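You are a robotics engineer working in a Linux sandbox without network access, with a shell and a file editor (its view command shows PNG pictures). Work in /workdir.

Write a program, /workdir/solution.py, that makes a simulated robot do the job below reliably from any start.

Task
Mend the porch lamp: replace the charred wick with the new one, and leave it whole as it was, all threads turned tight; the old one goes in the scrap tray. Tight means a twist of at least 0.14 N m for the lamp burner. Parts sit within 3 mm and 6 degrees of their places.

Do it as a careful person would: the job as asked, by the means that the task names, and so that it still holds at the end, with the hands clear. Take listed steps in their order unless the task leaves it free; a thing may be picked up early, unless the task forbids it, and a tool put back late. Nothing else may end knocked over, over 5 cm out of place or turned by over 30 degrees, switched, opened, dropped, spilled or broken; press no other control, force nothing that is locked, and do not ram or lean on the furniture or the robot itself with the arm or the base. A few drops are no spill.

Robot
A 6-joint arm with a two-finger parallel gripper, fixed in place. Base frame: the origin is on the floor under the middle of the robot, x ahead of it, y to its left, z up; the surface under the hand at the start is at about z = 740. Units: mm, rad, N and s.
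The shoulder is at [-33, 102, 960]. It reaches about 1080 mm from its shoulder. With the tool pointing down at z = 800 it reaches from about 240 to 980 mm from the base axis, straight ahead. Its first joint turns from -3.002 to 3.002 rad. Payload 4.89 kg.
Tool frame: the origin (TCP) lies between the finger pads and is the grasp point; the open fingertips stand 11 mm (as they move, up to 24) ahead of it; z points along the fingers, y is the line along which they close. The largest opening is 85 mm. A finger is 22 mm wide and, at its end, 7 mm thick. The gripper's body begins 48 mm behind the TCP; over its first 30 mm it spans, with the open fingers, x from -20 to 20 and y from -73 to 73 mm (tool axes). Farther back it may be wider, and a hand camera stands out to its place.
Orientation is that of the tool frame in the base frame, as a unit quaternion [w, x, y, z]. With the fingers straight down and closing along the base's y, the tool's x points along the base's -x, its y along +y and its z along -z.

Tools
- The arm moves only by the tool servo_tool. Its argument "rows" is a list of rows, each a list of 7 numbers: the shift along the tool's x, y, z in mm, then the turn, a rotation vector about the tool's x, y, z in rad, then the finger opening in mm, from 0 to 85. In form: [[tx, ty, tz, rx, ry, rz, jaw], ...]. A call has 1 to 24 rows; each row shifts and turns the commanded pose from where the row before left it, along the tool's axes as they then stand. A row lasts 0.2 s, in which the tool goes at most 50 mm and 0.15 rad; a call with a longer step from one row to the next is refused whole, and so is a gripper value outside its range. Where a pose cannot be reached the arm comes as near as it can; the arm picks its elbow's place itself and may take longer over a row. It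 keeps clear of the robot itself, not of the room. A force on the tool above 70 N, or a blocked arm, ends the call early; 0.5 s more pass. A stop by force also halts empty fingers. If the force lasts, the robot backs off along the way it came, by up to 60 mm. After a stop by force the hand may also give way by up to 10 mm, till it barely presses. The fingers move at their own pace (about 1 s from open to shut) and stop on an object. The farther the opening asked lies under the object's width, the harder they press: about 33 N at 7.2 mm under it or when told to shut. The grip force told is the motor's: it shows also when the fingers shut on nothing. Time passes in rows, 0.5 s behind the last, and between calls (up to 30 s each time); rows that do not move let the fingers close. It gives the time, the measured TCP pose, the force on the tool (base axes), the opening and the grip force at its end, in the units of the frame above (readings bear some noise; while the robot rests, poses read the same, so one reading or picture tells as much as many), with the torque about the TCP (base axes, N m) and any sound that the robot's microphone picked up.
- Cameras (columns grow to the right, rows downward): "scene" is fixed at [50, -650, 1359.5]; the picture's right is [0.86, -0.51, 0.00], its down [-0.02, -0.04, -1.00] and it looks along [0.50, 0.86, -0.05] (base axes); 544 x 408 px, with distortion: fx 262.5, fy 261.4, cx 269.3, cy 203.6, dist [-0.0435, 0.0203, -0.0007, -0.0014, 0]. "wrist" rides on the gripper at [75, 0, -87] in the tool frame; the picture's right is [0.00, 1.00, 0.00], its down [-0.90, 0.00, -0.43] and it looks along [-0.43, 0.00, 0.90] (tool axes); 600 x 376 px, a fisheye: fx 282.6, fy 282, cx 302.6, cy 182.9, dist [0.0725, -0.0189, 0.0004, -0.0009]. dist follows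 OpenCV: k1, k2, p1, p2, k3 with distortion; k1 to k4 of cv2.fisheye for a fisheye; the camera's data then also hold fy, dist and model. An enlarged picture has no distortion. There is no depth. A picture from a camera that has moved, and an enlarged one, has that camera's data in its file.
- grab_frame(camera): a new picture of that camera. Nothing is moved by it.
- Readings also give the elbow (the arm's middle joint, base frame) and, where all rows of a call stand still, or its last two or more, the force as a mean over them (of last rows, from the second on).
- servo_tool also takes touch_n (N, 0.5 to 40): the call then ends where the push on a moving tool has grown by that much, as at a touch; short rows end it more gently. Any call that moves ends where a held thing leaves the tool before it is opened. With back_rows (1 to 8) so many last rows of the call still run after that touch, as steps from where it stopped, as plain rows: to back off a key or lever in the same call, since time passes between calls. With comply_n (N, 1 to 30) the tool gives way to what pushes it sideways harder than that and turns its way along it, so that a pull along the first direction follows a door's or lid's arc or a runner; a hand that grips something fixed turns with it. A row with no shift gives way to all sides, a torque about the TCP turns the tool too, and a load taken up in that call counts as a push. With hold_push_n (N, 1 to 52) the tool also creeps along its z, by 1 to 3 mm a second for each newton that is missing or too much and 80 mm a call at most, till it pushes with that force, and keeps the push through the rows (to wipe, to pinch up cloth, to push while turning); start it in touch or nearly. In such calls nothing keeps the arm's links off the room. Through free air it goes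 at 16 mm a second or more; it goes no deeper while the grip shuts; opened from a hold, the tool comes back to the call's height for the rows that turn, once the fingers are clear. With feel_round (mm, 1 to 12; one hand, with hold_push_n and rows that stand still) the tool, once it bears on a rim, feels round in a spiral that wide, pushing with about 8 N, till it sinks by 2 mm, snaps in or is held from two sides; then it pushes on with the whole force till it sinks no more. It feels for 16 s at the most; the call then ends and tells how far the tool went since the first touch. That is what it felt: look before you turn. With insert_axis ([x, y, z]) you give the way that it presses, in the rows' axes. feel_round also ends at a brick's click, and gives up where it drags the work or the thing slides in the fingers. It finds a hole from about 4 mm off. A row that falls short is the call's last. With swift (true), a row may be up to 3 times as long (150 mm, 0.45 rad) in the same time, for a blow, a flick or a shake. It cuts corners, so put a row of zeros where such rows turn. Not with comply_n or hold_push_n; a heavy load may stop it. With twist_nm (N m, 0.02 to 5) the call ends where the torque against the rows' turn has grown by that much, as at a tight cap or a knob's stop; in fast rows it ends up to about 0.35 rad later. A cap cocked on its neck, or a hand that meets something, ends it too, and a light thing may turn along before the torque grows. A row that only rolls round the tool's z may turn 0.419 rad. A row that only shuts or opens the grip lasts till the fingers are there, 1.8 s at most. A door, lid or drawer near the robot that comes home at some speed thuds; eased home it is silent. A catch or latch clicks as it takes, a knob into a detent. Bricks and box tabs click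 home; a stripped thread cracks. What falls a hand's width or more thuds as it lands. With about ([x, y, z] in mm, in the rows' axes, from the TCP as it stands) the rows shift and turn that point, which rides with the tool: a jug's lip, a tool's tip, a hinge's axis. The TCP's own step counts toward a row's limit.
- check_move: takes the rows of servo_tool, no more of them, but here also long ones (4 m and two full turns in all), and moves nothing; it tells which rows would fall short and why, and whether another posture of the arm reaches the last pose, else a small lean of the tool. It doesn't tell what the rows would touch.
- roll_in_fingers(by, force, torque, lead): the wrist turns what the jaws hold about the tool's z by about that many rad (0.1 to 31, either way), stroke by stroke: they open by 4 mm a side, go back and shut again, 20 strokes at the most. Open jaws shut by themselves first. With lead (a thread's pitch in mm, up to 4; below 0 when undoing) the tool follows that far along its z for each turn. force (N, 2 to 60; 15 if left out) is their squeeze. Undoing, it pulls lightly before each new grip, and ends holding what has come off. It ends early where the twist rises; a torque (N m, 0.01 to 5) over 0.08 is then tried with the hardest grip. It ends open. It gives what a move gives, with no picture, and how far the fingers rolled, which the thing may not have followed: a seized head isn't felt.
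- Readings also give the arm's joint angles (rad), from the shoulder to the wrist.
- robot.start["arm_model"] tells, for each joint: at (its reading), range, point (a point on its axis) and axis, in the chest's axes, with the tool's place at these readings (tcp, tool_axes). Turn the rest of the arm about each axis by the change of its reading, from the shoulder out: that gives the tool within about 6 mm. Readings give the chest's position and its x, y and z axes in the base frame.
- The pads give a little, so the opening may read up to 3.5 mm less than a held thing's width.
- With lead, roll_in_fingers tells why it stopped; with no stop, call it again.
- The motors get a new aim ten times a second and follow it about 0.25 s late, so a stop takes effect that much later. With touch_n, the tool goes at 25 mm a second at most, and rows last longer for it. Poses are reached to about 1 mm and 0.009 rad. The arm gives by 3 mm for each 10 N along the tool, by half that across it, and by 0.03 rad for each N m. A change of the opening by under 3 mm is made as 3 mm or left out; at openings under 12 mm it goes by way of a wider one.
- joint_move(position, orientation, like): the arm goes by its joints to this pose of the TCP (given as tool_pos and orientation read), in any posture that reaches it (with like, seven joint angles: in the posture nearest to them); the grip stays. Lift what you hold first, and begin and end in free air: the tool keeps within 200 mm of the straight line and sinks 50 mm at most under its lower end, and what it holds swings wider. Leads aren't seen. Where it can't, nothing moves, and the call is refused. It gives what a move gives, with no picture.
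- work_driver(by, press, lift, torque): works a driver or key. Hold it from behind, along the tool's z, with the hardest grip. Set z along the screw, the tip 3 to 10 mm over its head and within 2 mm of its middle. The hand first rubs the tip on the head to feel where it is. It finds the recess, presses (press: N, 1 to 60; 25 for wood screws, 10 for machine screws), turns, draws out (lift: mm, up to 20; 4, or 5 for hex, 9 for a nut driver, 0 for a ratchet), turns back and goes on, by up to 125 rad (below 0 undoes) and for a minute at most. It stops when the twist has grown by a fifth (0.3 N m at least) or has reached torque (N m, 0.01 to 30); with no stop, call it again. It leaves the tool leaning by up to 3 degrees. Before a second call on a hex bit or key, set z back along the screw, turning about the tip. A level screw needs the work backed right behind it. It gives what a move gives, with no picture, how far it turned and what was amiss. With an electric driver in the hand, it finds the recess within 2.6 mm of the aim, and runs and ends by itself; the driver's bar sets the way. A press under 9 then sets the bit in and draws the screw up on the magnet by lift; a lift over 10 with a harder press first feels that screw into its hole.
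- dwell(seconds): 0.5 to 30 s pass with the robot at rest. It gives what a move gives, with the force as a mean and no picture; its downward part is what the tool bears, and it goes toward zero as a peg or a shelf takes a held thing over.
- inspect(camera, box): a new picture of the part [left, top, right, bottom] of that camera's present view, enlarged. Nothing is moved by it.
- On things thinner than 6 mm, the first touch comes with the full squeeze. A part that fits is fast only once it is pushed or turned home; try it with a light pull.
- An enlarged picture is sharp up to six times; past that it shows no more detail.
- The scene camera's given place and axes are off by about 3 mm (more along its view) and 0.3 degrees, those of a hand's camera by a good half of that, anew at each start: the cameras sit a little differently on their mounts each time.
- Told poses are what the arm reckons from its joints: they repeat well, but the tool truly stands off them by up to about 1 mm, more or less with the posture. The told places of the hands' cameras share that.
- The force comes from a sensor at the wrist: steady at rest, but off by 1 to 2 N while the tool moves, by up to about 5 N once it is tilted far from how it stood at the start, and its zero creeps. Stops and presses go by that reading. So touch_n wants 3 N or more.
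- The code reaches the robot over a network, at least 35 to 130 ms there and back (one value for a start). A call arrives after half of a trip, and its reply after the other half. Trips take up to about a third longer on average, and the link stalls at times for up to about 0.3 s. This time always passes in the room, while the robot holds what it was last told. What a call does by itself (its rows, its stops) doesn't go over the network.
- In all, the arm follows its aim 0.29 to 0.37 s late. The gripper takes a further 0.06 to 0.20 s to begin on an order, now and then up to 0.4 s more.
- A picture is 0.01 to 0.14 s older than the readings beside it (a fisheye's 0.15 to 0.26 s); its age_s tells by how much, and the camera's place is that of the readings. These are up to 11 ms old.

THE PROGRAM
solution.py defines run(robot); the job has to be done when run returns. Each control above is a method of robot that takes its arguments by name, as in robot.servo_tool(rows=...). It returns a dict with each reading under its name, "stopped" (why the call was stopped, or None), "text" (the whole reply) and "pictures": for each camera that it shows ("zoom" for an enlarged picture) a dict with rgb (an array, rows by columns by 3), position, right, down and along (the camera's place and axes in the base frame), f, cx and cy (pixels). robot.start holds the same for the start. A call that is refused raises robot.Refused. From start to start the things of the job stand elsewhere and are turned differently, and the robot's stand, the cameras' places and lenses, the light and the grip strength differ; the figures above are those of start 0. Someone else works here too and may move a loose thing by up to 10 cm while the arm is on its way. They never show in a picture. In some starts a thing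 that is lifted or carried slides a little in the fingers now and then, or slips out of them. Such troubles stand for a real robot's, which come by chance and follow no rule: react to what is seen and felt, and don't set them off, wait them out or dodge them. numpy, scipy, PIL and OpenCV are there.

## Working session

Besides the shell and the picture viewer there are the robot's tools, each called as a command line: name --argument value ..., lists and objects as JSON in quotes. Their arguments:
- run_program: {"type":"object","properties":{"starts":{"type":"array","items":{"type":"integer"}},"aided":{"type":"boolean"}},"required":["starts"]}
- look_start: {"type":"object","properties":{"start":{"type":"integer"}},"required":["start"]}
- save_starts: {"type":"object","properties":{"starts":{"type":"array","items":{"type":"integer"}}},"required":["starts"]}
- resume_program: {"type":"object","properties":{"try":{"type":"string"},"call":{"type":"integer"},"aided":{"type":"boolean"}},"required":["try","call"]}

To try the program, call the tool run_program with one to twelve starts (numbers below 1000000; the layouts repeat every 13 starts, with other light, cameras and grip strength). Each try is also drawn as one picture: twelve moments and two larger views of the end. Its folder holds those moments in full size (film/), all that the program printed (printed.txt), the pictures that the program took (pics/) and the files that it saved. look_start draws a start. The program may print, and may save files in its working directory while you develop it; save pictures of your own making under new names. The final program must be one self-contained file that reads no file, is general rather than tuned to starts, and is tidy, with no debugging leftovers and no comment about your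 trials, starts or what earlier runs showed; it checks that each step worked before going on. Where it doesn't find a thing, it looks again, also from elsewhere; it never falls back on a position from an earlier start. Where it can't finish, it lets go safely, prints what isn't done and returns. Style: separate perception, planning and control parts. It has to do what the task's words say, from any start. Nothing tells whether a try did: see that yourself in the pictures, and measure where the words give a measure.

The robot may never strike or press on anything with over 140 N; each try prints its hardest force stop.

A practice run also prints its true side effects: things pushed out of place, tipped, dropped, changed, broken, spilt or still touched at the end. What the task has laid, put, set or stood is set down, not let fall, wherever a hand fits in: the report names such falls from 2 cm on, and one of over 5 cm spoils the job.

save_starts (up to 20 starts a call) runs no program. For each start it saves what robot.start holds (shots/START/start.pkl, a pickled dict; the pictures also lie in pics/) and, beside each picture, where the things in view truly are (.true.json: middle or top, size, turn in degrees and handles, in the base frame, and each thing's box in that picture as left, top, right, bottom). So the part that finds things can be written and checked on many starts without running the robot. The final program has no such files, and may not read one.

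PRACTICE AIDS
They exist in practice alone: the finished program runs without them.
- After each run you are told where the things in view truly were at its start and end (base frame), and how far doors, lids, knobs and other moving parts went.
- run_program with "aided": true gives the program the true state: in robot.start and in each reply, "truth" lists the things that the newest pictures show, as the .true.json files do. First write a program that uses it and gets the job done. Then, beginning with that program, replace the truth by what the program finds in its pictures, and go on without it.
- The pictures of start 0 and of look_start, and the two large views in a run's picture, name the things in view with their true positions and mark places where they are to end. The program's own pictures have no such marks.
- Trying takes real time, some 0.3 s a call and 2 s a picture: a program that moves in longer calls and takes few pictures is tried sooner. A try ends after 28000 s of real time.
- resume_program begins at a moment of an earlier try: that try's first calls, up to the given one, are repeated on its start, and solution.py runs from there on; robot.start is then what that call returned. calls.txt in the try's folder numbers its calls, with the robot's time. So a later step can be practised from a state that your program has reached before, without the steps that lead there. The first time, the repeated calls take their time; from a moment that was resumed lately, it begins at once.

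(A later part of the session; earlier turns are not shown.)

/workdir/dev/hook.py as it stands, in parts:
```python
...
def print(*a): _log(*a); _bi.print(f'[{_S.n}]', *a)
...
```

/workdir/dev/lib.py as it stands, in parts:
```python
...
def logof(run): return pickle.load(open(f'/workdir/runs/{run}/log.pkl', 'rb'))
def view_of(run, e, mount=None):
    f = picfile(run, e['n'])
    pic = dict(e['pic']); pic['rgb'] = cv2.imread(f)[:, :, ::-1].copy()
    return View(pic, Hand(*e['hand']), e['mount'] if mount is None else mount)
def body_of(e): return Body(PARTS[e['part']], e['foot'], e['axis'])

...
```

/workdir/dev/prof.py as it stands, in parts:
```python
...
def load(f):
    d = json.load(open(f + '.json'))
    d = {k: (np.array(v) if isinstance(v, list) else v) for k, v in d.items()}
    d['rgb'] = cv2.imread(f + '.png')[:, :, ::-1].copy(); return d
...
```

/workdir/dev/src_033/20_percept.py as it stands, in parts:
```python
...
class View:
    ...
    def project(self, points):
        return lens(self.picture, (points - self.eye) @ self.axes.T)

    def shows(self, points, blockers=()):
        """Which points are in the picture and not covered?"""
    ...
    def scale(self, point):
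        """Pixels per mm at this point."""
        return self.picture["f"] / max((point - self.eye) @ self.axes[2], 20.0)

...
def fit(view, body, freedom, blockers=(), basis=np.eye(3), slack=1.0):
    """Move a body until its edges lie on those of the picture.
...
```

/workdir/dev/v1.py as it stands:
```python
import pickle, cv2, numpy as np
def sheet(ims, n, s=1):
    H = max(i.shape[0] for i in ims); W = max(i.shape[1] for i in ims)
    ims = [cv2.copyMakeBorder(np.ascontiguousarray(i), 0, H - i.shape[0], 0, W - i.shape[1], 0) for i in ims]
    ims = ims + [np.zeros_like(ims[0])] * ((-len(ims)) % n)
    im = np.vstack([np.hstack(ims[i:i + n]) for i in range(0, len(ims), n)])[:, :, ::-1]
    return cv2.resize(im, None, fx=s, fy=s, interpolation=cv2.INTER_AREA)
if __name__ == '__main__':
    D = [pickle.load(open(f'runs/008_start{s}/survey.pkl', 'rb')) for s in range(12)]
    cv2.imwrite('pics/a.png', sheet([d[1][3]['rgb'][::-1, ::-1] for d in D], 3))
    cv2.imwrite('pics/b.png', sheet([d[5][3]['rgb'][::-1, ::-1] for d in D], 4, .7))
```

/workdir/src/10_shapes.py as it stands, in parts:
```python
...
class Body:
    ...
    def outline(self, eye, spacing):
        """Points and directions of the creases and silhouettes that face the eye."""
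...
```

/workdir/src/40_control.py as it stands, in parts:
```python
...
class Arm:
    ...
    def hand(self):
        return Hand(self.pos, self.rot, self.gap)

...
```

```bash
cd /workdir && ls runs/035_start281 && awk '/^FLY burner/{f=1} f' runs/035_start281/log.txt | grep -v "^   [ 0-9][0-9][0-9] t\|inspect\|grab_frame" | cut -c1-230 | head -90
```

```text
calls.txt
film
film.png
log.pkl
log.txt
pics
printed.txt
solution.py
FLY burner 0.05 foot 869.8793745903278
Setback: the burner slipped out of the fingers.
# take_off burner
  * find_upright burner mid [603.89 558.34 762.51] foot_z 740.0 ax [0.001, -0.0, 1.0] sup 0.14 view 0.57 (0.3s)  TRUE [650.0, 555.0, 850.0] yaw 72.0 tilt 0
  * find_fallen burner mid [603.52 558.87 764.44] foot_z 764.5 ax [-0.788, 0.615, -0.005] sup 0.35 view 0.79 (0.9s)  TRUE [650.0, 555.0, 850.0] yaw 72.0 tilt 0
  * foot_first [ 0.79 -0.62  0.  ]
  * find_upright burner mid [714.2  592.04 771.5 ] foot_z 749.0 ax [0.0, -0.0, 1.0] sup 0.40 view 0.28 (1.2s)  TRUE [650.0, 555.0, 850.0] yaw 72.0 tilt 0
  * find_fallen burner mid [609.11 567.46 765.17] foot_z 765.0 ax [0.891, -0.454, 0.006] sup 0.35 view 0.76 (2.3s)  TRUE [650.0, 555.0, 850.0] yaw 72.0 tilt 0
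  * foot_first [ 0.89 -0.45  0.01]
# search_table burner [586.6  572.23 762.5 ]
  * find_upright burner mid [735.88 626.07 766.5 ] foot_z 744.0 ax [-0.0, -0.0, 1.0] sup 0.16 view 0.88 (0.4s)  TRUE [650.0, 555.0, 850.0] yaw 72.0 tilt 0
  * find_fallen burner mid [717.3  607.89 764.43] foot_z 764.5 ax [-0.654, 0.757, -0.003] sup 0.47 view 0.53 (2.3s)  TRUE [650.0, 555.0, 850.0] yaw 72.0 tilt 0
  * foot_first [-0.65  0.76 -0.  ]
  * find_upright burner mid [447.48 774.26 771.5 ] foot_z 749.0 ax [-0.0, 0.0, 1.0] sup 0.10 view 1.00 (0.2s)  TRUE [650.0, 555.0, 850.0] yaw 72.0 tilt 0
  * find_fallen burner mid [452.53 794.55 764.54] foot_z 764.8 ax [0.933, -0.361, -0.011] sup 0.29 view 1.00 (2.0s)  TRUE [650.0, 555.0, 850.0] yaw 72.0 tilt 0
  * foot_first [-0.93  0.36  0.01]
  * find_upright burner mid [387.17 750.86 771.5 ] foot_z 749.0 ax [0.0, 0.0, 1.0] sup 0.07 view 1.00 (0.2s)  TRUE [650.0, 555.0, 850.0] yaw 72.0 tilt 0
  * find_fallen burner mid [439.82 762.22 764.38] foot_z 764.5 ax [0.925, -0.38, -0.007] sup 0.28 view 1.00 (2.2s)  TRUE [650.0, 555.0, 850.0] yaw 72.0 tilt 0
  * foot_first [ 0.92 -0.38 -0.01]
  * find_upright burner mid [389.74 814.08 762.49] foot_z 740.0 ax [0.0, 0.001, 1.0] sup 0.12 view 1.00 (0.2s)  TRUE [650.0, 555.0, 850.0] yaw 72.0 tilt 0
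  * find_fallen burner mid [396.65 792.13 764.34] foot_z 764.4 ax [0.373, 0.928, -0.001] sup 0.21 view 1.00 (2.3s)  TRUE [650.0, 555.0, 850.0] yaw 72.0 tilt 0
  * foot_first [ 0.37  0.93 -0.  ]
  * find_upright burner mid [208.65 575.68 762.49] foot_z 740.0 ax [0.0, 0.0, 1.0] sup 0.16 view 1.00 (0.2s)  TRUE [650.0, 555.0, 850.0] yaw 72.0 tilt 0
  * find_fallen burner mid [224.12 621.08 764.37] foot_z 764.4 ax [-0.606, -0.795, -0.003] sup 0.20 view 1.00 (2.1s)  TRUE [650.0, 555.0, 850.0] yaw 72.0 tilt 0
  * foot_first [-0.61 -0.8  -0.  ]
  * find_upright burner mid [332.88 870.73 762.5 ] foot_z 740.0 ax [0.0, 0.0, 1.0] sup 0.08 view 1.00 (0.3s)  TRUE [650.0, 555.0, 850.0] yaw 72.0 tilt 0
  * find_fallen burner mid [362.78 875.37 764.18] foot_z 764.2 ax [-0.703, 0.712, -0.001] sup 0.17 view 1.00 (2.3s)  TRUE [650.0, 555.0, 850.0] yaw 72.0 tilt 0
  * foot_first [ 0.7  -0.71  0.  ]
  * find_upright burner mid [827.67 406.59 771.5 ] foot_z 749.0 ax [-0.0, 0.0, 1.0] sup 0.10 view 1.00 (0.2s)  TRUE [650.0, 555.0, 850.0] yaw 72.0 tilt 0
  * find_fallen burner mid [790.42 462.31 764.14] foot_z 764.0 ax [0.715, -0.699, 0.007] sup 0.25 view 1.00 (2.1s)  TRUE [650.0, 555.0, 850.0] yaw 72.0 tilt 0
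  * foot_first [ 0.72 -0.7   0.01]
  * find_upright burner mid [766.97 599.7  771.5 ] foot_z 749.0 ax [-0.0, 0.001, 1.0] sup 0.15 view 0.91 (0.3s)  TRUE [650.0, 555.0, 850.0] yaw 72.0 tilt 0
  * find_fallen burner mid [741.05 587.37 764.13] foot_z 764.0 ax [0.369, -0.929, 0.008] sup 0.66 view 0.59 (2.5s)  TRUE [650.0, 555.0, 850.0] yaw 72.0 tilt 0
  * foot_first [-0.37  0.93 -0.01]
  * find_upright burner mid [716.29 758.9  762.5 ] foot_z 740.0 ax [-0.0, -0.0, 1.0] sup 0.16 view 0.67 (0.3s)  TRUE [650.0, 555.0, 850.0] yaw 72.0 tilt 0
  * find_fallen burner mid [768.51 723.49 764.35] foot_z 764.3 ax [-0.822, 0.57, 0.0] sup 0.28 view 0.81 (1.9s)  TRUE [650.0, 555.0, 850.0] yaw 72.0 tilt 0
  * foot_first [-0.82  0.57  0.  ]
  * find_upright burner mid [436.74 781.16 766.5 ] foot_z 744.0 ax [-0.0, 0.0, 1.0] sup 0.10 view 1.00 (0.2s)  TRUE [650.0, 555.0, 850.0] yaw 72.0 tilt 0
  * find_fallen burner mid [491.65 764.72 764.39] foot_z 764.5 ax [0.801, -0.599, -0.003] sup 0.43 view 1.00 (2.5s)  TRUE [650.0, 555.0, 850.0] yaw 72.0 tilt 0
  * foot_first [-0.8  0.6  0. ]
  * find_upright burner mid [572.98 809.21 766.51] foot_z 744.0 ax [-0.0, 0.0, 1.0] sup 0.14 view 0.96 (0.2s)  TRUE [650.0, 555.0, 850.0] yaw 72.0 tilt 0
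  * find_fallen burner mid [605.2  837.64 764.59] foot_z 764.9 ax [-0.806, 0.591, -0.012] sup 0.73 view 1.00 (2.4s)  TRUE [650.0, 555.0, 850.0] yaw 72.0 tilt 0
  * foot_first [ 0.81 -0.59  0.01]
  * find_upright burner mid [419.5  743.34 766.5 ] foot_z 744.0 ax [0.0, 0.001, 1.0] sup 0.11 view 1.00 (0.2s)  TRUE [650.0, 555.0, 850.0] yaw 72.0 tilt 0
  * find_fallen burner mid [385.39 784.33 765.29] foot_z 765.0 ax [-0.917, 0.4, 0.011] sup 0.44 view 1.00 (2.4s)  TRUE [650.0, 555.0, 850.0] yaw 72.0 tilt 0
  * foot_first [-0.92  0.4   0.01]
  * find_upright burner mid [356.68 843.35 762.5 ] foot_z 740.0 ax [0.001, -0.0, 1.0] sup 0.12 view 1.00 (0.2s)  TRUE [650.0, 555.0, 850.0] yaw 72.0 tilt 0
  * find_fallen burner mid [352.12 824.74 765.55] foot_z 766.8 ax [0.926, -0.374, -0.054] sup 0.69 view 1.00 (2.5s)  TRUE [650.0, 555.0, 850.0] yaw 72.0 tilt 0
  * foot_first [-0.93  0.37  0.05]
  * find_upright burner mid [833.01 414.4  762.5 ] foot_z 740.0 ax [-0.0, 0.0, 1.0] sup 0.15 view 1.00 (0.2s)  TRUE [650.0, 555.0, 850.0] yaw 72.0 tilt 0
  * find_fallen burner mid [802.7  393.38 764.43] foot_z 764.4 ax [-0.686, -0.728, -0.001] sup 0.21 view 1.00 (2.2s)  TRUE [650.0, 555.0, 850.0] yaw 72.0 tilt 0
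  * foot_first [-0.69 -0.73 -0.  ]
  * find_upright burner mid [607.   842.91 771.49] foot_z 749.0 ax [0.0, 0.001, 1.0] sup 0.10 view 1.00 (0.2s)  TRUE [650.0, 555.0, 850.0] yaw 72.0 tilt 0
  * find_fallen burner mid [606.1  837.05 763.92] foot_z 764.0 ax [0.842, -0.539, -0.002] sup 0.32 view 1.00 (0.7s)  TRUE [650.0, 555.0, 850.0] yaw 72.0 tilt 0
  * foot_first [-0.84  0.54  0.  ]
  * find_upright burner mid [338.23 809.58 771.5 ] foot_z 749.0 ax [0.0, -0.0, 1.0] sup 0.11 view 1.00 (0.2s)  TRUE [650.0, 555.0, 850.0] yaw 72.0 tilt 0
  * find_fallen burner mid [343.3  815.99 764.39] foot_z 764.3 ax [0.936, -0.352, 0.003] sup 0.26 view 1.00 (0.7s)  TRUE [650.0, 555.0, 850.0] yaw 72.0 tilt 0
  * foot_first [-0.94  0.35 -0.  ]
  * find_upright burner mid [711.37 610.55 771.51] foot_z 749.0 ax [0.0, -0.0, 1.0] sup 0.13 view 0.78 (0.3s)  TRUE [650.0, 555.0, 850.0] yaw 72.0 tilt 0
  * find_fallen burner mid [705.17 596.67 764.35] foot_z 764.4 ax [0.678, -0.735, -0.001] sup 0.38 view 0.49 (2.5s)  TRUE [650.0, 555.0, 850.0] yaw 72.0 tilt 0
  * foot_first [ 0.68 -0.74 -0.  ]
  * find_upright burner mid [606.21 794.08 771.51] foot_z 749.0 ax [-0.0, -0.0, 1.0] sup 0.15 view 0.56 (0.2s)  TRUE [650.0, 555.0, 850.0] yaw 72.0 tilt 0
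  * find_fallen burner mid [649.13 806.86 765.16] foot_z 766.0 ax [0.856, -0.516, -0.037] sup 0.80 view 0.88 (1.9s)  TRUE [650.0, 555.0, 850.0] yaw 72.0 tilt 0
  * foot_first [-0.86  0.52  0.04]
  * find_upright burner mid [656.47 813.18 762.49] foot_z 740.0 ax [-0.001, -0.0, 1.0] sup 0.13 view 1.00 (0.2s)  TRUE [650.0, 555.0, 850.0] yaw 72.0 tilt 0
  * find_fallen burner mid [663.36 818.82 764.21] foot_z 764.2 ax [0.736, -0.677, 0.002] sup 0.35 view 1.00 (0.8s)  TRUE [650.0, 555.0, 850.0] yaw 72.0 tilt 0
  * foot_first [-0.74  0.68 -0.  ]
  * find_upright burner mid [500.64 550.91 771.5 ] foot_z 749.0 ax [-0.0, -0.001, 1.0] sup 0.11 view 1.00 (0.2s)  TRUE [650.0, 555.0, 850.0] yaw 72.0 tilt 0
  * find_fallen burner mid [507.94 592.52 764.28] foot_z 764.2 ax [-0.023, -1.0, 0.003] sup 0.13 view 0.97 (2.1s)  TRUE [650.0, 555.0, 850.0] yaw 72.0 tilt 0
  * foot_first [-0.02 -1.    0.  ]
  * find_upright burner mid [699.33 658.65 762.51] foot_z 740.0 ax [0.0, -0.0, 1.0] sup 0.21 view 0.73 (0.3s)  TRUE [650.0, 555.0, 850.0] yaw 72.0 tilt 0
  * find_fallen burner mid [706.04 642.14 764.09] foot_z 763.9 ax [0.863, -0.505, 0.011] sup 0.60 view 0.65 (2.6s)  TRUE [650.0, 555.0, 850.0] yaw 72.0 tilt 0
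  * foot_first [-0.86  0.51 -0.01]
  * find_upright burner mid [456.82 768.25 771.5 ] foot_z 749.0 ax [-0.0, -0.0, 1.0] sup 0.12 view 1.00 (0.2s)  TRUE [650.0, 555.0, 850.0] yaw 72.0 tilt 0
  * find_fallen burner mid [493.9  763.87 764.22] foot_z 764.2 ax [-0.991, 0.135, -0.0] sup 0.31 view 1.00 (2.3s)  TRUE [650.0, 555.0, 850.0] yaw 72.0 tilt 0
  * foot_first [-0.99  0.13 -0.  ]
  * find_upright burner mid [390.94 736.15 766.5 ] foot_z 744.0 ax [0.0, 0.0, 1.0] sup 0.10 view 1.00 (0.3s)  TRUE [650.0, 555.0, 850.0] yaw 72.0 tilt 0
  * find_fallen burner mid [443.66 778.95 764.27] foot_z 764.3 ax [0.377, 0.926, -0.0] sup 0.17 view 1.00 (2.4s)  TRUE [650.0, 555.0, 850.0] yaw 72.0 tilt 0
  * foot_first [ 0.38  0.93 -0.  ]
  * find_upright burner mid [440.8  825.82 766.5 ] foot_z 744.0 ax [0.0, 0.001, 1.0] sup 0.16 view 1.00 (0.3s)  TRUE [650.0, 555.0, 850.0] yaw 72.0 tilt 0
  * find_fallen burner mid [459.37 786.61 764.28] foot_z 764.2 ax [-0.941, 0.338, 0.002] sup 0.19 view 1.00 (2.2s)  TRUE [650.0, 555.0, 850.0] yaw 72.0 tilt 0
  * foot_first [-0.94  0.34  0.  ]
  * find_upright burner mid [351.97 848.58 762.5 ] foot_z 740.0 ax [0.0, 0.0, 1.0] sup 0.12 view 1.00 (0.2s)  TRUE [650.0, 555.0, 850.0] yaw 72.0 tilt 0
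  * find_fallen burner mid [360.05 834.68 764.36] foot_z 764.4 ax [-0.372, -0.928, 0.0] sup 0.22 view 1.00 (2.1s)  TRUE [650.0, 555.0, 850.0] yaw 72.0 tilt 0
  * foot_first [-0.37 -0.93  0.  ]
  * find_upright burner mid [839.01 407.89 762.5 ] foot_z 740.0 ax [-0.0, 0.0, 1.0] sup 0.07 view 1.00 (0.2s)  TRUE [650.0, 555.0, 850.0] yaw 72.0 tilt 0
  * find_fallen burner mid [789.01 459.34 763.94] foot_z 764.6 ax [-0.722, 0.691, -0.027] sup 0.63 view 1.00 (2.4s)  TRUE [650.0, 555.0, 850.0] yaw 72.0 tilt 0
  * foot_first [ 0.72 -0.69  0.03]
  * find_upright burner mid [783.15 448.55 762.51] foot_z 740.0 ax [-0.001, 0.0, 1.0] sup 0.15 view 1.00 (0.2s)  TRUE [650.0, 555.0, 850.0] yaw 72.0 tilt 0
  * find_fallen burner mid [787.8  455.49 764.  ] foot_z 763.7 ax [-0.726, 0.688, 0.014] sup 0.70 view 1.00 (1.0s)  TRUE [650.0, 555.0, 850.0] yaw 72.0 tilt 0
```

```bash
cd /workdir && awk '/^FLY flame/{f=1} f' runs/035_start285/log.txt | cut -c1-230 | head -40; echo ......; awk '/^FLY flame/{f=1} f' runs/035_start273/log.txt | cut -c1-230 | head -14
```

```text
FLY flame spreader 0.05 foot 872.7141106865021
    89 t137 n4 d[  44.8 -124.6   -0. ] r0.17 j42  -> [651.3, 488.3, 923.7] F[0.3, 0.7, 0.1] Mz-0.01 g41.3/0.0 
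    90 t138 n3 d[0. 0. 0.] r0.00 j16  -> [651.2, 488.7, 923.9] F[0.11, 0.24, -0.16] Mz-0.02 g16.4/0.0 
    91 t140 n2 d[0. 0. 0.] r0.00 j44  -> [651.2, 488.7, 923.9] F[0.1, 0.23, -0.16] Mz-0.02 g44.5/0.1 
Setback: the flame spreader slipped out of the fingers.
# take_off flame spreader
    92 t142 n2 d[-0.1 -0.  31.9] r-0.01 j85  -> [651.2, 489.0, 892.4] F[0.0, 0.5, -0.1] Mz-0.02 g85.0/0.0 
    93 t143 n3 d[0. 0. 0.] r0.00 j85  -> [651.2, 489.0, 892.3] F[0.16, 0.49, -0.02] Mz-0.02 g85.0/0.1 
    94 inspect [259, 102, 349, 192]
  * find_upright flame spreader mid [670.78 482.68 769.  ] foot_z 749.0 ax [-0.0, 0.0, 1.0] sup 0.15 view 1.00 (0.1s)  
  * find_fallen flame spreader mid [666.78 472.31 750.66] foot_z 743.9 ax [0.661, 0.669, 0.34] sup 0.30 view 1.00 (0.5s)  
    95 t145 n3 d[0. 0. 0.] r0.00 j85  -> [651.2, 489.0, 892.4] F[0.13, 0.48, -0.08] Mz-0.01 g85.0/0.0 
    96 inspect [147, 0, 461, 314]
  * find_upright flame spreader mid [665.42 408.83 760.  ] foot_z 740.0 ax [-0.0, -0.0, 1.0] sup 0.36 view 1.00 (0.6s)  
  * find_fallen flame spreader mid [663.69 473.65 750.48] foot_z 743.5 ax [0.663, 0.662, 0.349] sup 0.31 view 1.00 (1.5s)  
# search_table flame spreader [651.22 488.6  760.  ]
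    97 t148 n2 d[-0.  -0.  -6.9] r0.00 j85  -> [651.4, 488.9, 899.6] F[0.2, 0.1, -0.3] Mz-0.01 g85.0/0.1 
    98 t152 n13 d[ 227.6   98.1 -328.9] r-0.16 j85  -> [387.0, 370.2, 1194.8] F[0.0, -0.3, -0.7] Mz-0.01 g85.0/0.0 
    99 t153 n2 d[-0.9  1.3  0.1] r0.00 j85  -> [386.7, 371.9, 1194.7] F[-0.1, -0.3, -1.0] Mz-0.02 g85.0/0.0 
   100 t154 n3 d[0. 0. 0.] r0.00 j85  -> [386.8, 371.9, 1194.7] F[-0.1, -0.28, -0.67] Mz-0.02 g85.0/0.0 
   101 grab_frame 
   102 t156 n3 d[0. 0. 0.] r0.00 j85  -> [386.8, 371.9, 1194.7] F[-0.11, -0.25, -0.67] Mz-0.01 g85.0/0.1 
   103 inspect [235, 159, 325, 249]
  * find_upright flame spreader mid [706.3  654.77 764.01] foot_z 744.0 ax [-0.0, 0.0, 1.0] sup 0.24 view 1.00 (0.1s)  TRUE [594.0, 608.0, 858.0] yaw -74.0 tilt 0
  * find_fallen flame spreader mid [749.07 672.19 753.42] foot_z 753.3 ax [0.675, -0.737, 0.004] sup 0.39 view 1.00 (1.6s)  TRUE [594.0, 608.0, 858.0] yaw -74.0 tilt 0
   104 t159 n3 d[0. 0. 0.] r0.00 j85  -> [386.8, 371.9, 1194.7] F[-0.13, -0.25, -0.68] Mz-0.01 g85.0/0.1 
   105 inspect [40, 15, 130, 105]
  * find_upright flame spreader mid [718.44 109.   760.  ] foot_z 740.0 ax [-0.0, 0.0, 1.0] sup 0.28 view 1.00 (0.1s)  TRUE [594.0, 608.0, 858.0] yaw -74.0 tilt 0
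  * find_fallen flame spreader mid [747.4  101.44 750.45] foot_z 743.5 ax [0.757, 0.552, 0.349] sup 0.26 view 1.00 (1.6s)  TRUE [594.0, 608.0, 858.0] yaw -74.0 tilt 0
   106 t162 n3 d[0. 0. 0.] r0.00 j85  -> [386.8, 371.9, 1194.7] F[-0.14, -0.28, -0.68] Mz-0.02 g85.0/0.1 
   107 inspect [381, 124, 471, 214]
  * find_upright flame spreader mid [359.17 793.92 769.  ] foot_z 749.0 ax [-0.0, 0.0, 1.0] sup 0.13 view 1.00 (0.1s)  TRUE [594.0, 608.0, 858.0] yaw -74.0 tilt 0
  * find_fallen flame spreader mid [379.12 797.28 750.45] foot_z 743.4 ax [-0.424, -0.835, 0.35] sup 0.25 view 1.00 (1.6s)  TRUE [594.0, 608.0, 858.0] yaw -74.0 tilt 0
   108 t165 n3 d[0. 0. 0.] r0.00 j85  -> [386.8, 371.9, 1194.7] F[-0.13, -0.23, -0.67] Mz-0.02 g85.0/0.0 
   109 inspect [30, 105, 120, 195]
  * find_upright flame spreader mid [976.86 176.22 764.  ] foot_z 744.0 ax [0.0, 0.0, 1.0] sup 0.18 view 1.00 (0.2s)  TRUE [594.0, 608.0, 858.0] yaw -74.0 tilt 0
  * find_fallen flame spreader mid [1029.49  146.94  750.44] foot_z 743.4 ax [-0.833, 0.429, 0.35] sup 0.43 view 1.00 (1.6s)  TRUE [594.0, 608.0, 858.0] yaw -74.0 tilt 0
   110 t168 n3 d[0. 0. 0.] r0.00 j85  -> [386.8, 371.9, 1194.7] F[-0.14, -0.24, -0.72] Mz-0.02 g85.0/0.1 
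   111 inspect [415, 78, 505, 168]
  * find_upright flame spreader mid [260.17 727.71 760.  ] foot_z 740.0 ax [-0.0, 0.0, 1.0] sup 0.25 view 1.00 (0.1s)  TRUE [594.0, 608.0, 858.0] yaw -74.0 tilt 0
......
FLY flame spreader 0.05 foot 873.0161557555518
    84 t132 n4 d[  24.2 -129.1   -0.2] r0.19 j42  -> [524.0, 469.6, 925.2] F[-0.2, 0.5, 0.0] Mz0.0 g41.0/0.1 
HEARD heard: thud
    85 t134 n3 d[0. 0. 0.] r0.00 j16  -> [523.4, 470.8, 925.2] F[-0.08, 0.53, -0.08] Mz-0.01 g16.6/0.1 
    86 t136 n2 d[0. 0. 0.] r0.00 j44  -> [523.4, 470.8, 925.2] F[-0.04, 0.55, -0.13] Mz-0.01 g44.3/0.1 
Setback: the flame spreader slipped out of the fingers.
# take_off flame spreader
    87 t137 n2 d[-0.4  0.3 33.2] r0.00 j85  -> [523.3, 470.8, 892.8] F[-0.1, 0.7, -0.3] Mz0.0 g85.3/0.2 
    88 t138 n3 d[0. 0. 0.] r0.00 j85  -> [523.3, 470.8, 892.9] F[-0.05, 0.65, -0.35] Mz-0.01 g85.3/0.0 
    89 inspect [256, 105, 347, 195]
  * find_upright flame spreader mid [509.94 457.3  760.01] foot_z 740.0 ax [0.0, 0.0, 1.0] sup 0.10 view 1.00 (0.1s)  
  * find_fallen flame spreader mid [505.66 452.47 753.44] foot_z 753.5 ax [-0.713, -0.701, -0.001] sup 0.20 view 0.82 (0.5s)  
    90 t140 n3 d[0. 0. 0.] r0.00 j85  -> [523.3, 470.8, 892.9] F[-0.03, 0.66, -0.29] Mz0.0 g85.3/0.1 
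    91 inspect [143, 0, 461, 318]
```

```bash
cd /workdir && cat dev/lib.py dev/ov2.py | head -120; python3 - <<'EOF'
import pickle
L=pickle.load(open('/workdir/runs/035_start281/log.pkl','rb'))
for e in L:
    if e['fn']=='find_fallen' and e['sup']>.58: print(e['n'],e['part'],e['foot'].round(),e['axis'].round(2),round(e['sup'],2),round(e['in_view'],2),e['hand'][0].round())
EOF
ls runs/035_start281/pics | head -8
```

```text
import sys, pickle, glob, json, time, re
sys.path.insert(0, '/workdir/dev')
from v1 import sheet
exec(''.join(open(f).read() for f in sorted(glob.glob('/workdir/src/*.py'))))
def overlay(view, bodies, blockers=(), text=''):
    im = np.clip(view.rgb, 0, 255).astype(np.uint8).copy()
    for b in bodies:
        P, T, _ = visible_outline(view, b, blockers, 1.0)
        if len(P) == 0: continue
        px, n = view.normals(P, T); off, ok = view.edges_near(px, n, 2.5)
        ok &= abs(off) < .7 + .12 * view.scale(b.middle)
        for u, k in zip(px, ok): cv2.circle(im, tuple(np.round(u * 16).astype(int).tolist()), 20, (0, 255, 0) if k else (255, 0, 0), -1, cv2.LINE_AA, 4)
    im = im[::-1, ::-1].copy()
    cv2.putText(im, text, (4, 18), 0, .55, (255, 0, 255), 2)
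    return im
def loadpic(f):
    d = json.load(open(f + '.json'))
    d = {k: (np.array(v) if isinstance(v, list) else v) for k, v in d.items()}
    d['rgb'] = cv2.imread(f + '.png')[:, :, ::-1].copy(); return d
def hand_of(pic, gap):
    A = np.array([pic['right'], pic['down'], pic['along']]); M = np.array([[0, 1, 0], [-.903, 0, -.4296], [-.4296, 0, .903]])
    R = A.T @ M
    return Hand(pic['position'] - R @ Hand.CAMERA, R, gap)
def desc(s): return f'{s.body.part.name} foot {s.body.foot.round(2)} axis {s.body.axis.round(3)} sup {s.support:.2f} view {s.in_view:.2f}'
PARTS = {p.name: p for p in (FONT, OLD_WICK, NEW_WICK, *STACK)}
PARTS.update({'burner': BURNER, 'font': FONT})
def logof(run): return pickle.load(open(f'/workdir/runs/{run}/log.pkl', 'rb'))
def view_of(run, e, mount=None):
    f = picfile(run, e['n'])
    pic = dict(e['pic']); pic['rgb'] = cv2.imread(f)[:, :, ::-1].copy()
    return View(pic, Hand(*e['hand']), e['mount'] if mount is None else mount)
def body_of(e): return Body(PARTS[e['part']], e['foot'], e['axis'])

def picfile(run, n):
    calls = [int(l.split()[0]) for l in open(f'/workdir/runs/{run}/log.txt') if re.match(r' +\d+ (inspect|grab_frame)', l)]
    files = sorted((f for f in glob.glob(f'/workdir/runs/{run}/pics/*.png') if '/000_' not in f), key=lambda f: int(f.split('/')[-1].split('_')[0]))
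    return files[len(files) - len(calls) + calls.index(n)]
# usage: ov2.py ncols run:n ...
exec(open('/workdir/dev/lib.py').read())
ims = []
for a in sys.argv[2:]:
    run, n = a.split(':'); n = int(n); L = logof(run)
    e = max([e for e in L if e['n'] == n], key=lambda e: e['sup'])
    ims.append(overlay(view_of(run, e), [body_of(e)], text=f"{a} {e['fn']} {e['sup']:.2f}"))
cv2.imwrite('/workdir/pics/a.png', sheet(ims, int(sys.argv[1])))
187 burner [733. 608. 764.] [ 0.37 -0.93  0.01] 0.66 0.59 [ 261.  452. 1195.]
193 burner [623. 824. 765.] [-0.81  0.59 -0.01] 0.73 1.0 [ 261.  452. 1195.]
197 burner [331. 833. 767.] [ 0.93 -0.37 -0.05] 0.69 1.0 [ 261.  452. 1195.]
214 burner [630. 818. 766.] [ 0.86 -0.52 -0.04] 0.8 0.88 [ 469.  384. 1195.]
228 burner [687. 654. 764.] [ 0.86 -0.51  0.01] 0.6 0.65 [ 524.  172. 1195.]
238 burner [805. 444. 765.] [-0.72  0.69 -0.03] 0.63 1.0 [ 524.  172. 1194.]
242 burner [804. 440. 764.] [-0.73  0.69  0.01] 0.7 1.0 [790. 459. 825.]
257 charred wick [691. 634. 751.] [ 0.74 -0.68  0.  ] 0.7 0.29 [ 421.  339. 1195.]
274 charred wick [754. 568. 751.] [-0.36  0.93  0.  ] 0.75 0.46 [ 261.  453. 1195.]
296 charred wick [670. 802. 755.] [ 0.88 -0.48 -0.06] 0.58 1.0 [686. 776. 806.]
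306 charred wick [632. 817. 752.] [ 0.85 -0.52 -0.01] 0.62 0.94 [ 468.  384. 1195.]
331 charred wick [724. 629. 751.] [-0.86  0.52  0.  ] 0.66 0.45 [ 524.  172. 1195.]
333 charred wick [676. 668. 751.] [ 0.91 -0.42  0.  ] 0.7 0.73 [ 524.  172. 1195.]
337 charred wick [799. 442. 752.] [-0.73  0.68 -0.01] 0.65 0.56 [ 524.  172. 1195.]
000_scene.json
000_scene.png
000_wrist.json
000_wrist.png
003_wrist.json
003_wrist.png
005_zoom.json
005_zoom.png
```

```bash
cd /workdir && python3 dev/ov2.py 4 035_start281:187 035_start281:193 035_start281:197 035_start281:214 035_start281:238 035_start281:242 035_start281:274 035_start281:333; awk '/^   24[0-9] /,0' runs/035_start281/log.txt | tail -75 | cut -c1-200
```

```text
  * find_fallen charred wick mid [783.52 455.98 751.53] foot_z 751.6 ax [-0.731, 0.683, -0.005] sup 0.65 view 0.56 (1.0s)  
   338 t555 n3 d[0. 0. 0.] r0.00 j85  -> [524.0, 172.3, 1195.0] F[0.85, 0.16, -0.4] Mz0.03 g85.1/0.1 
   339 inspect [501, 76, 591, 166]
  * find_upright charred wick mid [444.07 790.06 769.9 ] foot_z 749.0 ax [-0.0, 0.0, 1.0] sup 0.18 view 1.00 (0.2s)  
  * find_fallen charred wick mid [452.67 779.1  751.44] foot_z 751.4 ax [0.38, 0.925, -0.0] sup 0.24 view 1.00 (1.0s)  
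   340 t558 n3 d[0. 0. 0.] r0.00 j85  -> [524.0, 172.3, 1195.0] F[0.86, 0.16, -0.39] Mz0.0 g85.1/0.1 
   341 inspect [510, 70, 600, 160]
  * find_upright charred wick mid [421.73 828.82 760.9 ] foot_z 740.0 ax [-0.0, -0.0, 1.0] sup 0.14 view 1.00 (0.2s)  
  * find_fallen charred wick mid [414.04 834.8  751.46] foot_z 751.5 ax [-0.553, 0.833, -0.001] sup 0.23 view 1.00 (1.1s)  
   342 t560 n3 d[0. 0. 0.] r0.00 j85  -> [524.0, 172.3, 1195.0] F[0.85, 0.21, -0.4] Mz0.01 g85.1/0.0 
   343 inspect [313, 141, 403, 231]
  * find_upright charred wick mid [827.64 432.81 764.9 ] foot_z 744.0 ax [-0.0, -0.0, 1.0] sup 0.08 view 1.00 (0.1s)  
  * find_fallen charred wick mid [787.97 390.69 751.31] foot_z 751.2 ax [-0.732, 0.681, 0.004] sup 0.25 view 1.00 (0.8s)  
   344 t566 n19 d[-332.1  316.9  375.6] r-0.44 j85  -> [695.0, 659.1, 891.4] F[1.0, 0.1, -0.6] Mz0.03 g85.1/0.0 
   345 t567 n3 d[0. 0. 0.] r0.00 j85  -> [695.0, 659.0, 891.5] F[0.88, 0.45, -0.66] Mz0.01 g85.1/0.2 
   346 inspect [257, 88, 347, 178]
  * find_upright charred wick mid [708.63 655.3  769.9 ] foot_z 749.0 ax [-0.0, -0.0, 1.0] sup 0.04 view 1.00 (0.1s)  
  * find_fallen charred wick mid [714.21 676.26 751.39] foot_z 751.4 ax [-0.707, 0.708, -0.0] sup 0.23 view 1.00 (0.4s)  
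   347 t569 n2 d[  6.3 -21.3  -0.8] r0.02 j85  -> [706.1, 639.8, 892.5] F[0.4, 0.4, 0.0] Mz0.01 g85.1/0.1 
   348 t570 n3 d[0. 0. 0.] r0.00 j85  -> [706.0, 639.9, 892.3] F[0.68, 0.57, 0.02] Mz0.02 g85.1/0.0 
   349 inspect [256, 92, 346, 182]
  * find_upright charred wick mid [694.51 654.9  760.9 ] foot_z 740.0 ax [0.0, -0.0, 1.0] sup 0.02 view 1.00 (0.1s)  
  * find_fallen charred wick mid [702.61 631.52 751.42] foot_z 751.4 ax [0.763, -0.646, 0.0] sup 0.02 view 1.00 (0.5s)  
Setback: the charred wick was not found.
# scrap charred wick
   350 t572 n4 d[ 99.2 -21.9  -8.9] r0.03 j85  -> [649.7, 555.4, 896.1] F[0.6, 0.0, -0.4] Mz0.01 g85.1/0.0 
   351 t574 n3 d[0. 0. 0.] r0.00 j85  -> [649.6, 555.2, 896.1] F[0.61, 0.12, -0.33] Mz0.01 g85.1/0.0 
   352 inspect [238, 131, 365, 257]
  * find_upright charred wick mid [650.42 554.29 839.03] foot_z 818.1 ax [-0.002, -0.0, 1.0] sup 0.66 view 0.79 (0.3s)  TRUE [651.0, 554.0, 839.0] yaw -43.0 tilt 0
# pick charred wick [822.4  425.35 790.  ]
   353 t576 n2 d[ 0.1 -0.8 13.1] r0.00 j43  -> [650.1, 554.8, 883.2] F[0.0, 0.6, 0.6] Mz0.02 g48.4/32.2 
   354 t577 n6 d[ 0.  -0.2 22.9] r0.00 j43 {'touch_n': 6.0} -> [650.1, 554.8, 883.1] F[0.1, 0.7, 0.5] Mz0.04 g48.4/32.0 stopped in row 3: the force on the tool changed by as much a
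Setback: something is in the way of the charred wick.
# scrap charred wick
   355 t578 n2 d[ 0.  -0.  -8.9] r0.00 j43  -> [650.3, 554.8, 892.5] F[0.9, 0.1, -1.1] Mz0.0 g48.4/32.2 
   356 t579 n2 d[ 0.1 -0.3 -3.8] r-0.00 j85  -> [650.3, 554.0, 896.2] F[0.9, -0.3, 0.0] Mz0.0 g85.1/0.0 
   357 t580 n3 d[0. 0. 0.] r0.00 j85  -> [650.3, 554.0, 896.1] F[1.0, -0.35, -0.28] Mz0.01 g85.1/0.0 
   358 inspect [239, 131, 366, 258]
  * find_upright charred wick mid [649.59 555.3  839.19] foot_z 818.3 ax [-0.002, -0.001, 1.0] sup 0.72 view 0.79 (0.3s)  TRUE [650.0, 555.0, 839.0] yaw -43.0 tilt 0
# pick charred wick [822.4  425.35 790.  ]
   359 t584 n13 d[-0.9  0.9 12.9] r-1.50 j43  -> [649.4, 555.7, 892.8] F[-3.2, -1.0, 21.2] Mz-0.12 g46.9/7.1 
   360 t586 n2 d[0.4 0.2 9.7] r-0.00 j43  -> [649.7, 556.0, 893.6] F[-4.2, -1.0, 36.2] Mz-0.14 g42.5/9.1 
Setback: a place is out of reach.
# scrap charred wick
   361 t590 n13 d[ 0.6  0.1 -2.5] r1.50 j85  -> [649.6, 553.6, 875.4] F[1.0, -0.3, 0.0] Mz0.0 g84.7/0.0 
   362 t591 n2 d[ -1.    1.3 -20.7] r0.00 j85  -> [650.2, 555.7, 896.1] F[0.4, -0.6, 0.0] Mz-0.01 g84.7/0.1 
   363 t592 n3 d[0. 0. 0.] r0.00 j85  -> [650.2, 555.7, 895.9] F[0.25, -0.25, -0.15] Mz-0.01 g84.7/0.0 
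   364 inspect [239, 129, 366, 257]
  * find_upright charred wick mid [649.46 555.11 839.36] foot_z 818.5 ax [-0.001, -0.001, 1.0] sup 0.73 view 0.79 (0.3s)  TRUE [650.0, 555.0, 839.0] yaw -43.0 tilt 0
# pick charred wick [822.4  425.35 790.  ]
LOST at [649.0, 557.2, 894.4] foot  dz [ 0.  0. 13.]
   365 t597 n13 d[ 0.3  0.3 12.7] r-1.50 j43  -> [649.0, 557.2, 894.4] F[0.2, 0.0, 3.1] Mz-0.01 g39.6/1.1 stopped in row 13: the held thing left the tool; the command
Setback: the hand was stopped on its way: stopped in row 13: the held thing left the tool; the commanded pose is now the measured one.
# scrap charred wick
   366 t600 n13 d[ 1.9 -0.4 -1.9] r1.50 j85  -> [649.6, 554.9, 896.0] F[0.7, 0.6, -0.1] Mz0.01 g85.1/0.0 
   367 t601 n3 d[0. 0. 0.] r0.00 j85  -> [649.6, 555.0, 896.1] F[0.68, 0.17, -0.1] Mz0.02 g85.1/0.0 
   368 inspect [239, 131, 366, 257]
  * find_upright charred wick mid [649.54 555.15 839.41] foot_z 818.5 ax [-0.002, -0.001, 1.0] sup 0.73 view 0.79 (0.3s)  TRUE [650.0, 555.0, 839.0] yaw -43.0 tilt 0
# pick charred wick [822.4  425.35 790.  ]
   369 t606 n13 d[-0.1 -0.  12.9] r-1.50 j43  -> [649.3, 556.6, 893.9] F[-3.8, 0.9, 19.5] Mz-0.12 g42.5/4.6 
   370 t607 n2 d[ 1.3  0.7 10.6] r-0.00 j43  -> [648.5, 555.9, 893.8] F[-6.5, 1.5, 38.8] Mz-0.13 g42.5/9.3 
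Setback: a place is out of reach.
# scrap charred wick
   371 t611 n13 d[ 0.7 -1.  -2.5] r1.50 j85  -> [651.0, 552.8, 874.7] F[0.5, 0.3, -0.2] Mz0.01 g85.1/0.0 
   372 t612 n2 d[ -0.3   2.6 -21.7] r0.01 j85  -> [649.8, 555.4, 896.1] F[0.0, -0.1, -0.2] Mz0.01 g85.1/0.2 
   373 t614 n3 d[0. 0. 0.] r0.00 j85  -> [649.7, 555.2, 895.9] F[0.03, -0.27, 0.02] Mz0.01 g85.1/0.0 
   374 inspect [239, 130, 366, 258]
  * find_upright charred wick mid [649.61 555.04 839.31] foot_z 818.4 ax [-0.001, -0.001, 1.0] sup 0.72 view 0.79 (0.2s)  TRUE [650.0, 555.0, 839.0] yaw -43.0 tilt 0
# pick charred wick [822.4  425.35 790.  ]
LOST at [648.1, 556.8, 894.4] foot  dz [ 0. -0. 13.]
   375 t617 n13 d[ 0.2 -0.  13.1] r-1.50 j43  -> [648.1, 556.8, 894.4] F[-3.0, -2.8, 7.8] Mz-0.01 g39.2/3.9 stopped in row 12: the held thing left the tool; the command
Setback: the hand was stopped on its way: stopped in row 12: the held thing left the tool; the commanded pose is now the measured one.
   376 t620 n12 d[ 194.9  182.3 -246.5] r1.38 j43  -> [436.9, 359.3, 1138.2] F[0.8, 0.4, 0.2] Mz-0.01 g42.9/0.1 
   377 t621 n2 d[ 0.7 -1.7 -1.8] r-0.01 j43  -> [438.0, 357.8, 1140.4] F[0.0, -0.8, -0.4] Mz0.0 g42.9/0.0 
Not done: put the charred wick in the scrap tray; fit the new wick; fit the burner; fit the flame spreader; fit the glass chimney; fit the enamel shade.
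```

View /workdir/pics/a.png

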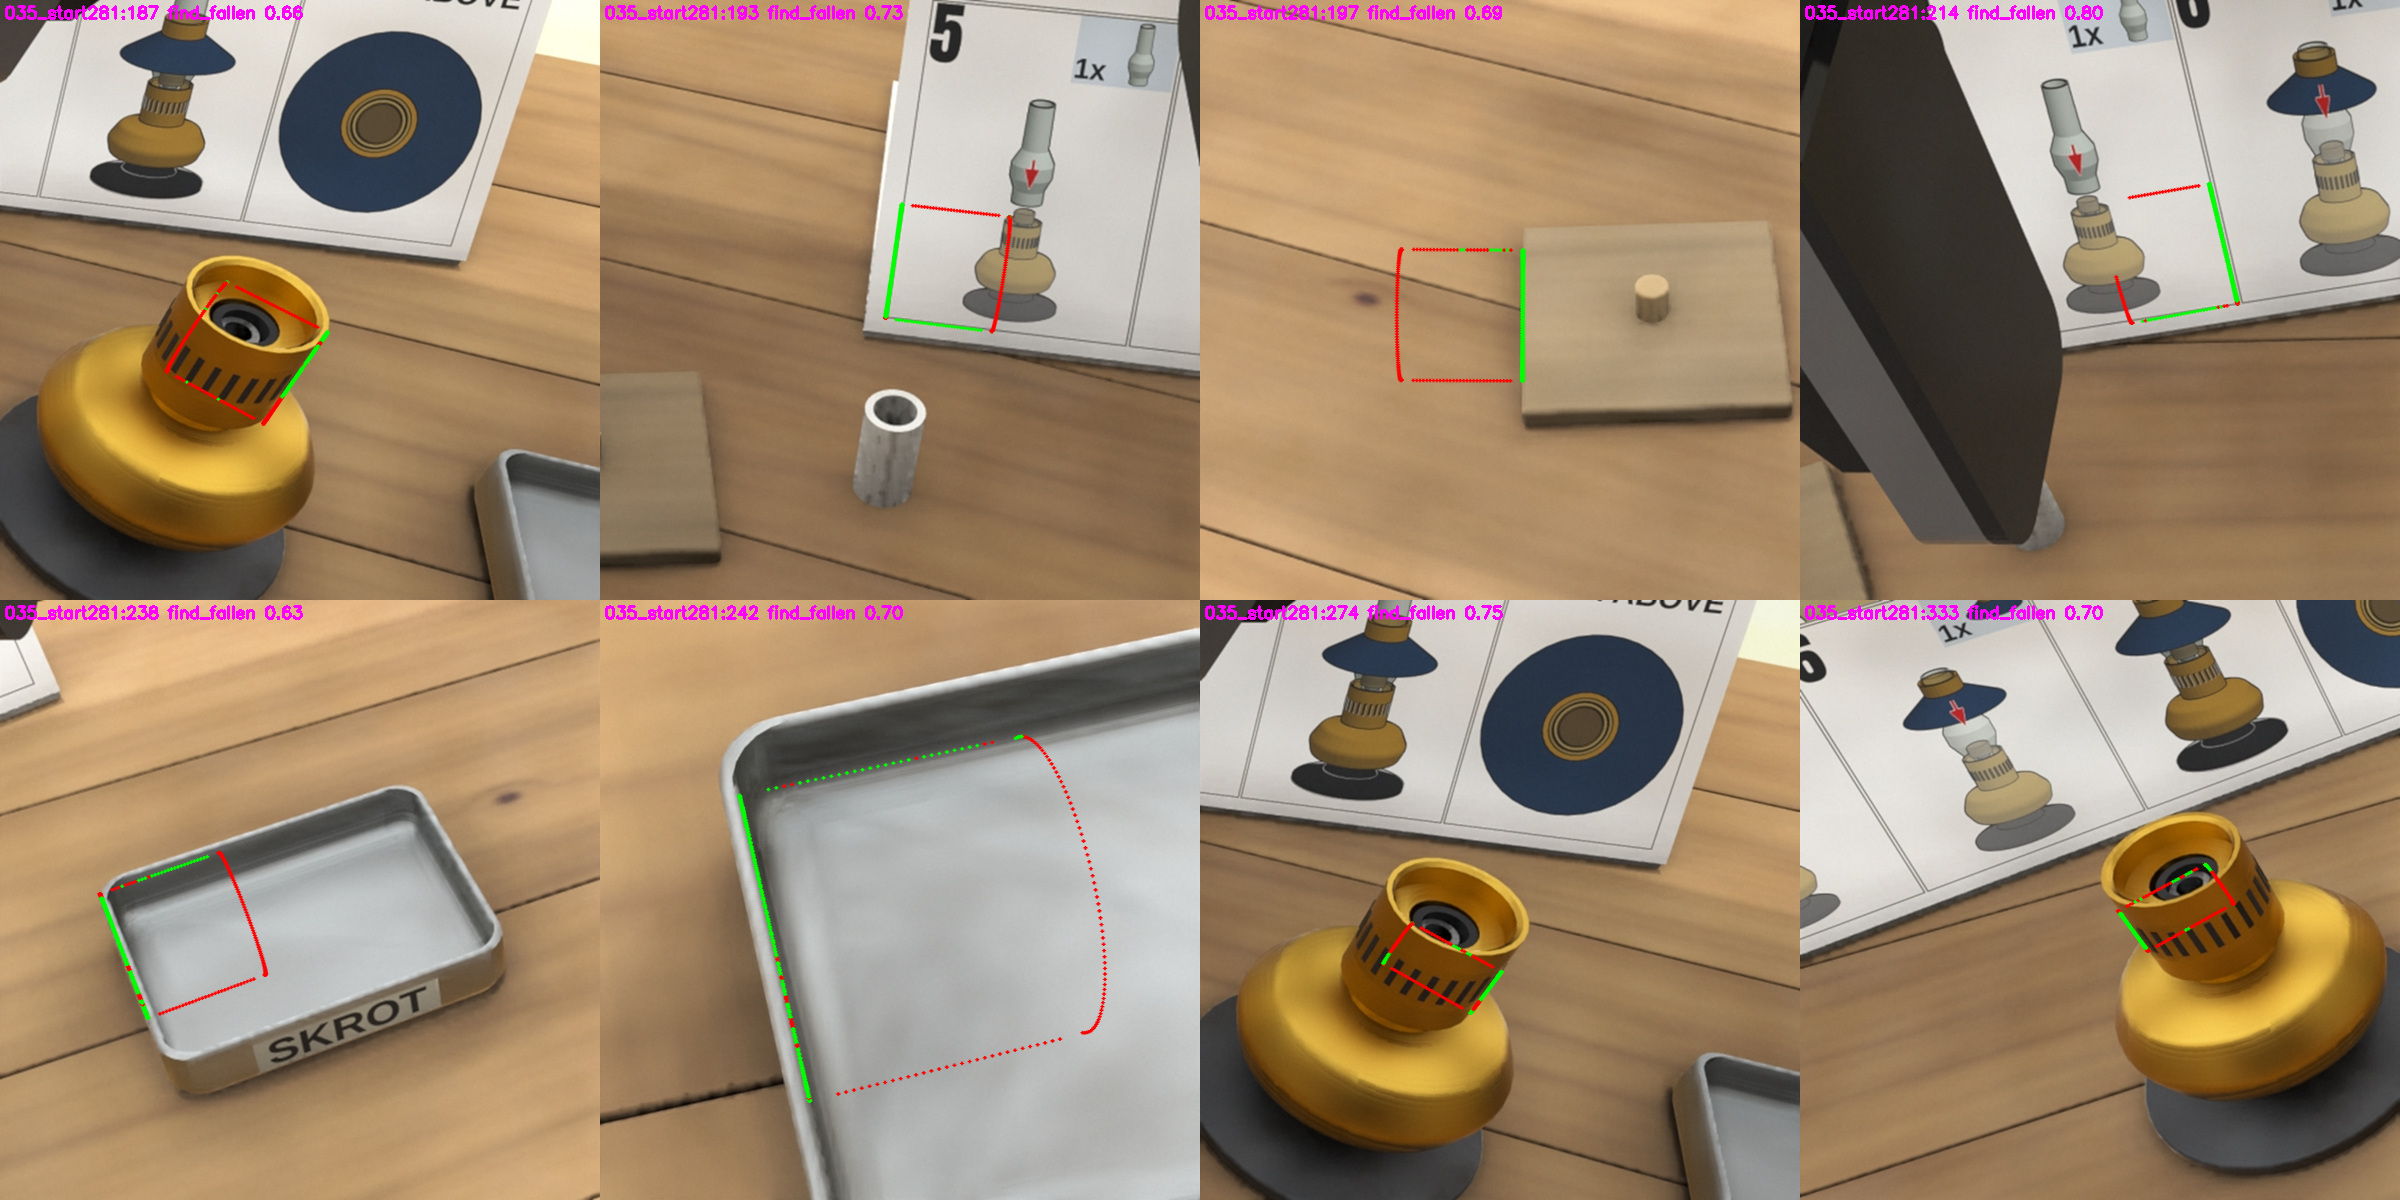

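```bash
cd /workdir && cp -r src dev/src_035 && cat > dev/t20.py <<'EOF'
# old against new outline weighting, on logged sightings
exec(open('/workdir/dev/lib.py').read())
from multiprocessing import Pool
import os
cv2.setNumThreads(1)
old_outline = visible_outline
def make(k):
    def new_outline(view, body, blockers, spacing):
        points, tangents = body.outline(view.eye, spacing)
        cells = np.round(view.project(points) / (k * spacing * view.scale(body.middle)))
        distinct = np.unique(cells @ [1, 1j], return_index=True)[1]
        points, tangents = points[distinct], tangents[distinct]
        seen = view.shows(points, blockers)
        return points[seen], tangents[seen], seen.mean()
    return new_outline
def work(run):
    global visible_outline
    out = []
    L = logof(run)
    for e in L:
        if e['fn'] not in ('find_fallen', 'find_upright', 'find_in_hand') or e['sup'] < .45: continue
        b = body_of(e)
        tr = [x for x in (e['truth'] or []) if x['name'] in (b.part.name, 'lamp ' + b.part.name) and 'centre' in x]
        d = np.linalg.norm(np.array(tr[0]['centre']) - b.middle) if tr else -1
        v = view_of(run, e); res = []
        for f in (old_outline, make(1.0), make(1.5)):
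            visible_outline = f
            if e['fn'] == 'find_in_hand': s = fit(v, b, (2, 1, .3, .02, .02, .02), basis=v.hand.rot, slack=.5)
            elif e['fn'] == 'find_upright': s = fit(v, b, (20, 20, .3, .004, .004, .004), slack=.5)
            else: s = fit(v, b, (20, 20, 1, .01, .01, .5), slack=.5)
            res.append((s.score, s.body.middle))
        out.append((run, e['n'], e['fn'], e['part'], d, e['sup'], [r[0] for r in res], [np.linalg.norm(r[1] - res[0][1]) for r in res[1:]]))
    return out
runs = [os.path.basename(r) for p in ('030', '032', '034', '035') for r in sorted(glob.glob(f'/workdir/runs/{p}_start*')) if os.path.exists(r + '/log.pkl')]
with Pool(os.cpu_count()) as p: R = sum(p.map(work, runs, 1), [])
pickle.dump(R, open('/tmp/t20.pkl', 'wb')); print(len(R))
EOF
nproc; time OMP_NUM_THREADS=1 OPENBLAS_NUM_THREADS=1 python3 dev/t20.py; grep -h "LOST at" runs/0{28,30,32,34,35}_*/printed.txt | cut -c1-120
```

```text
2
1818
[84] LOST at [795.9, 190.7, 923.9] foot 871.9808722058841 dz [  57. -454.   -1.]
[83] LOST at [639.0, 334.8, 923.0] foot 872.5320600413997 dz [ -39. -507.   -3.]
[336] LOST at [549.2, 314.5, 816.6] foot 778.870922296785 dz [105.  26. -11.]
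[84] LOST at [775.4, 168.5, 925.4] foot 873.4478039629219 dz [ -37. -510.   -2.]
[392] LOST at [668.5, 230.0, 1001.6] foot 779.4651627163123 dz [   0.    0. -108.]
[138] LOST at [650.5, 555.0, 901.7] foot 834.9687969712536 dz [  0.  -0. -35.]
[365] LOST at [649.0, 557.2, 894.4] foot  dz [ 0.  0. 13.]
[375] LOST at [648.1, 556.8, 894.4] foot  dz [ 0. -0. 13.]
real	2m3.462s
user	3m58.390s
sys	0m3.728s
```

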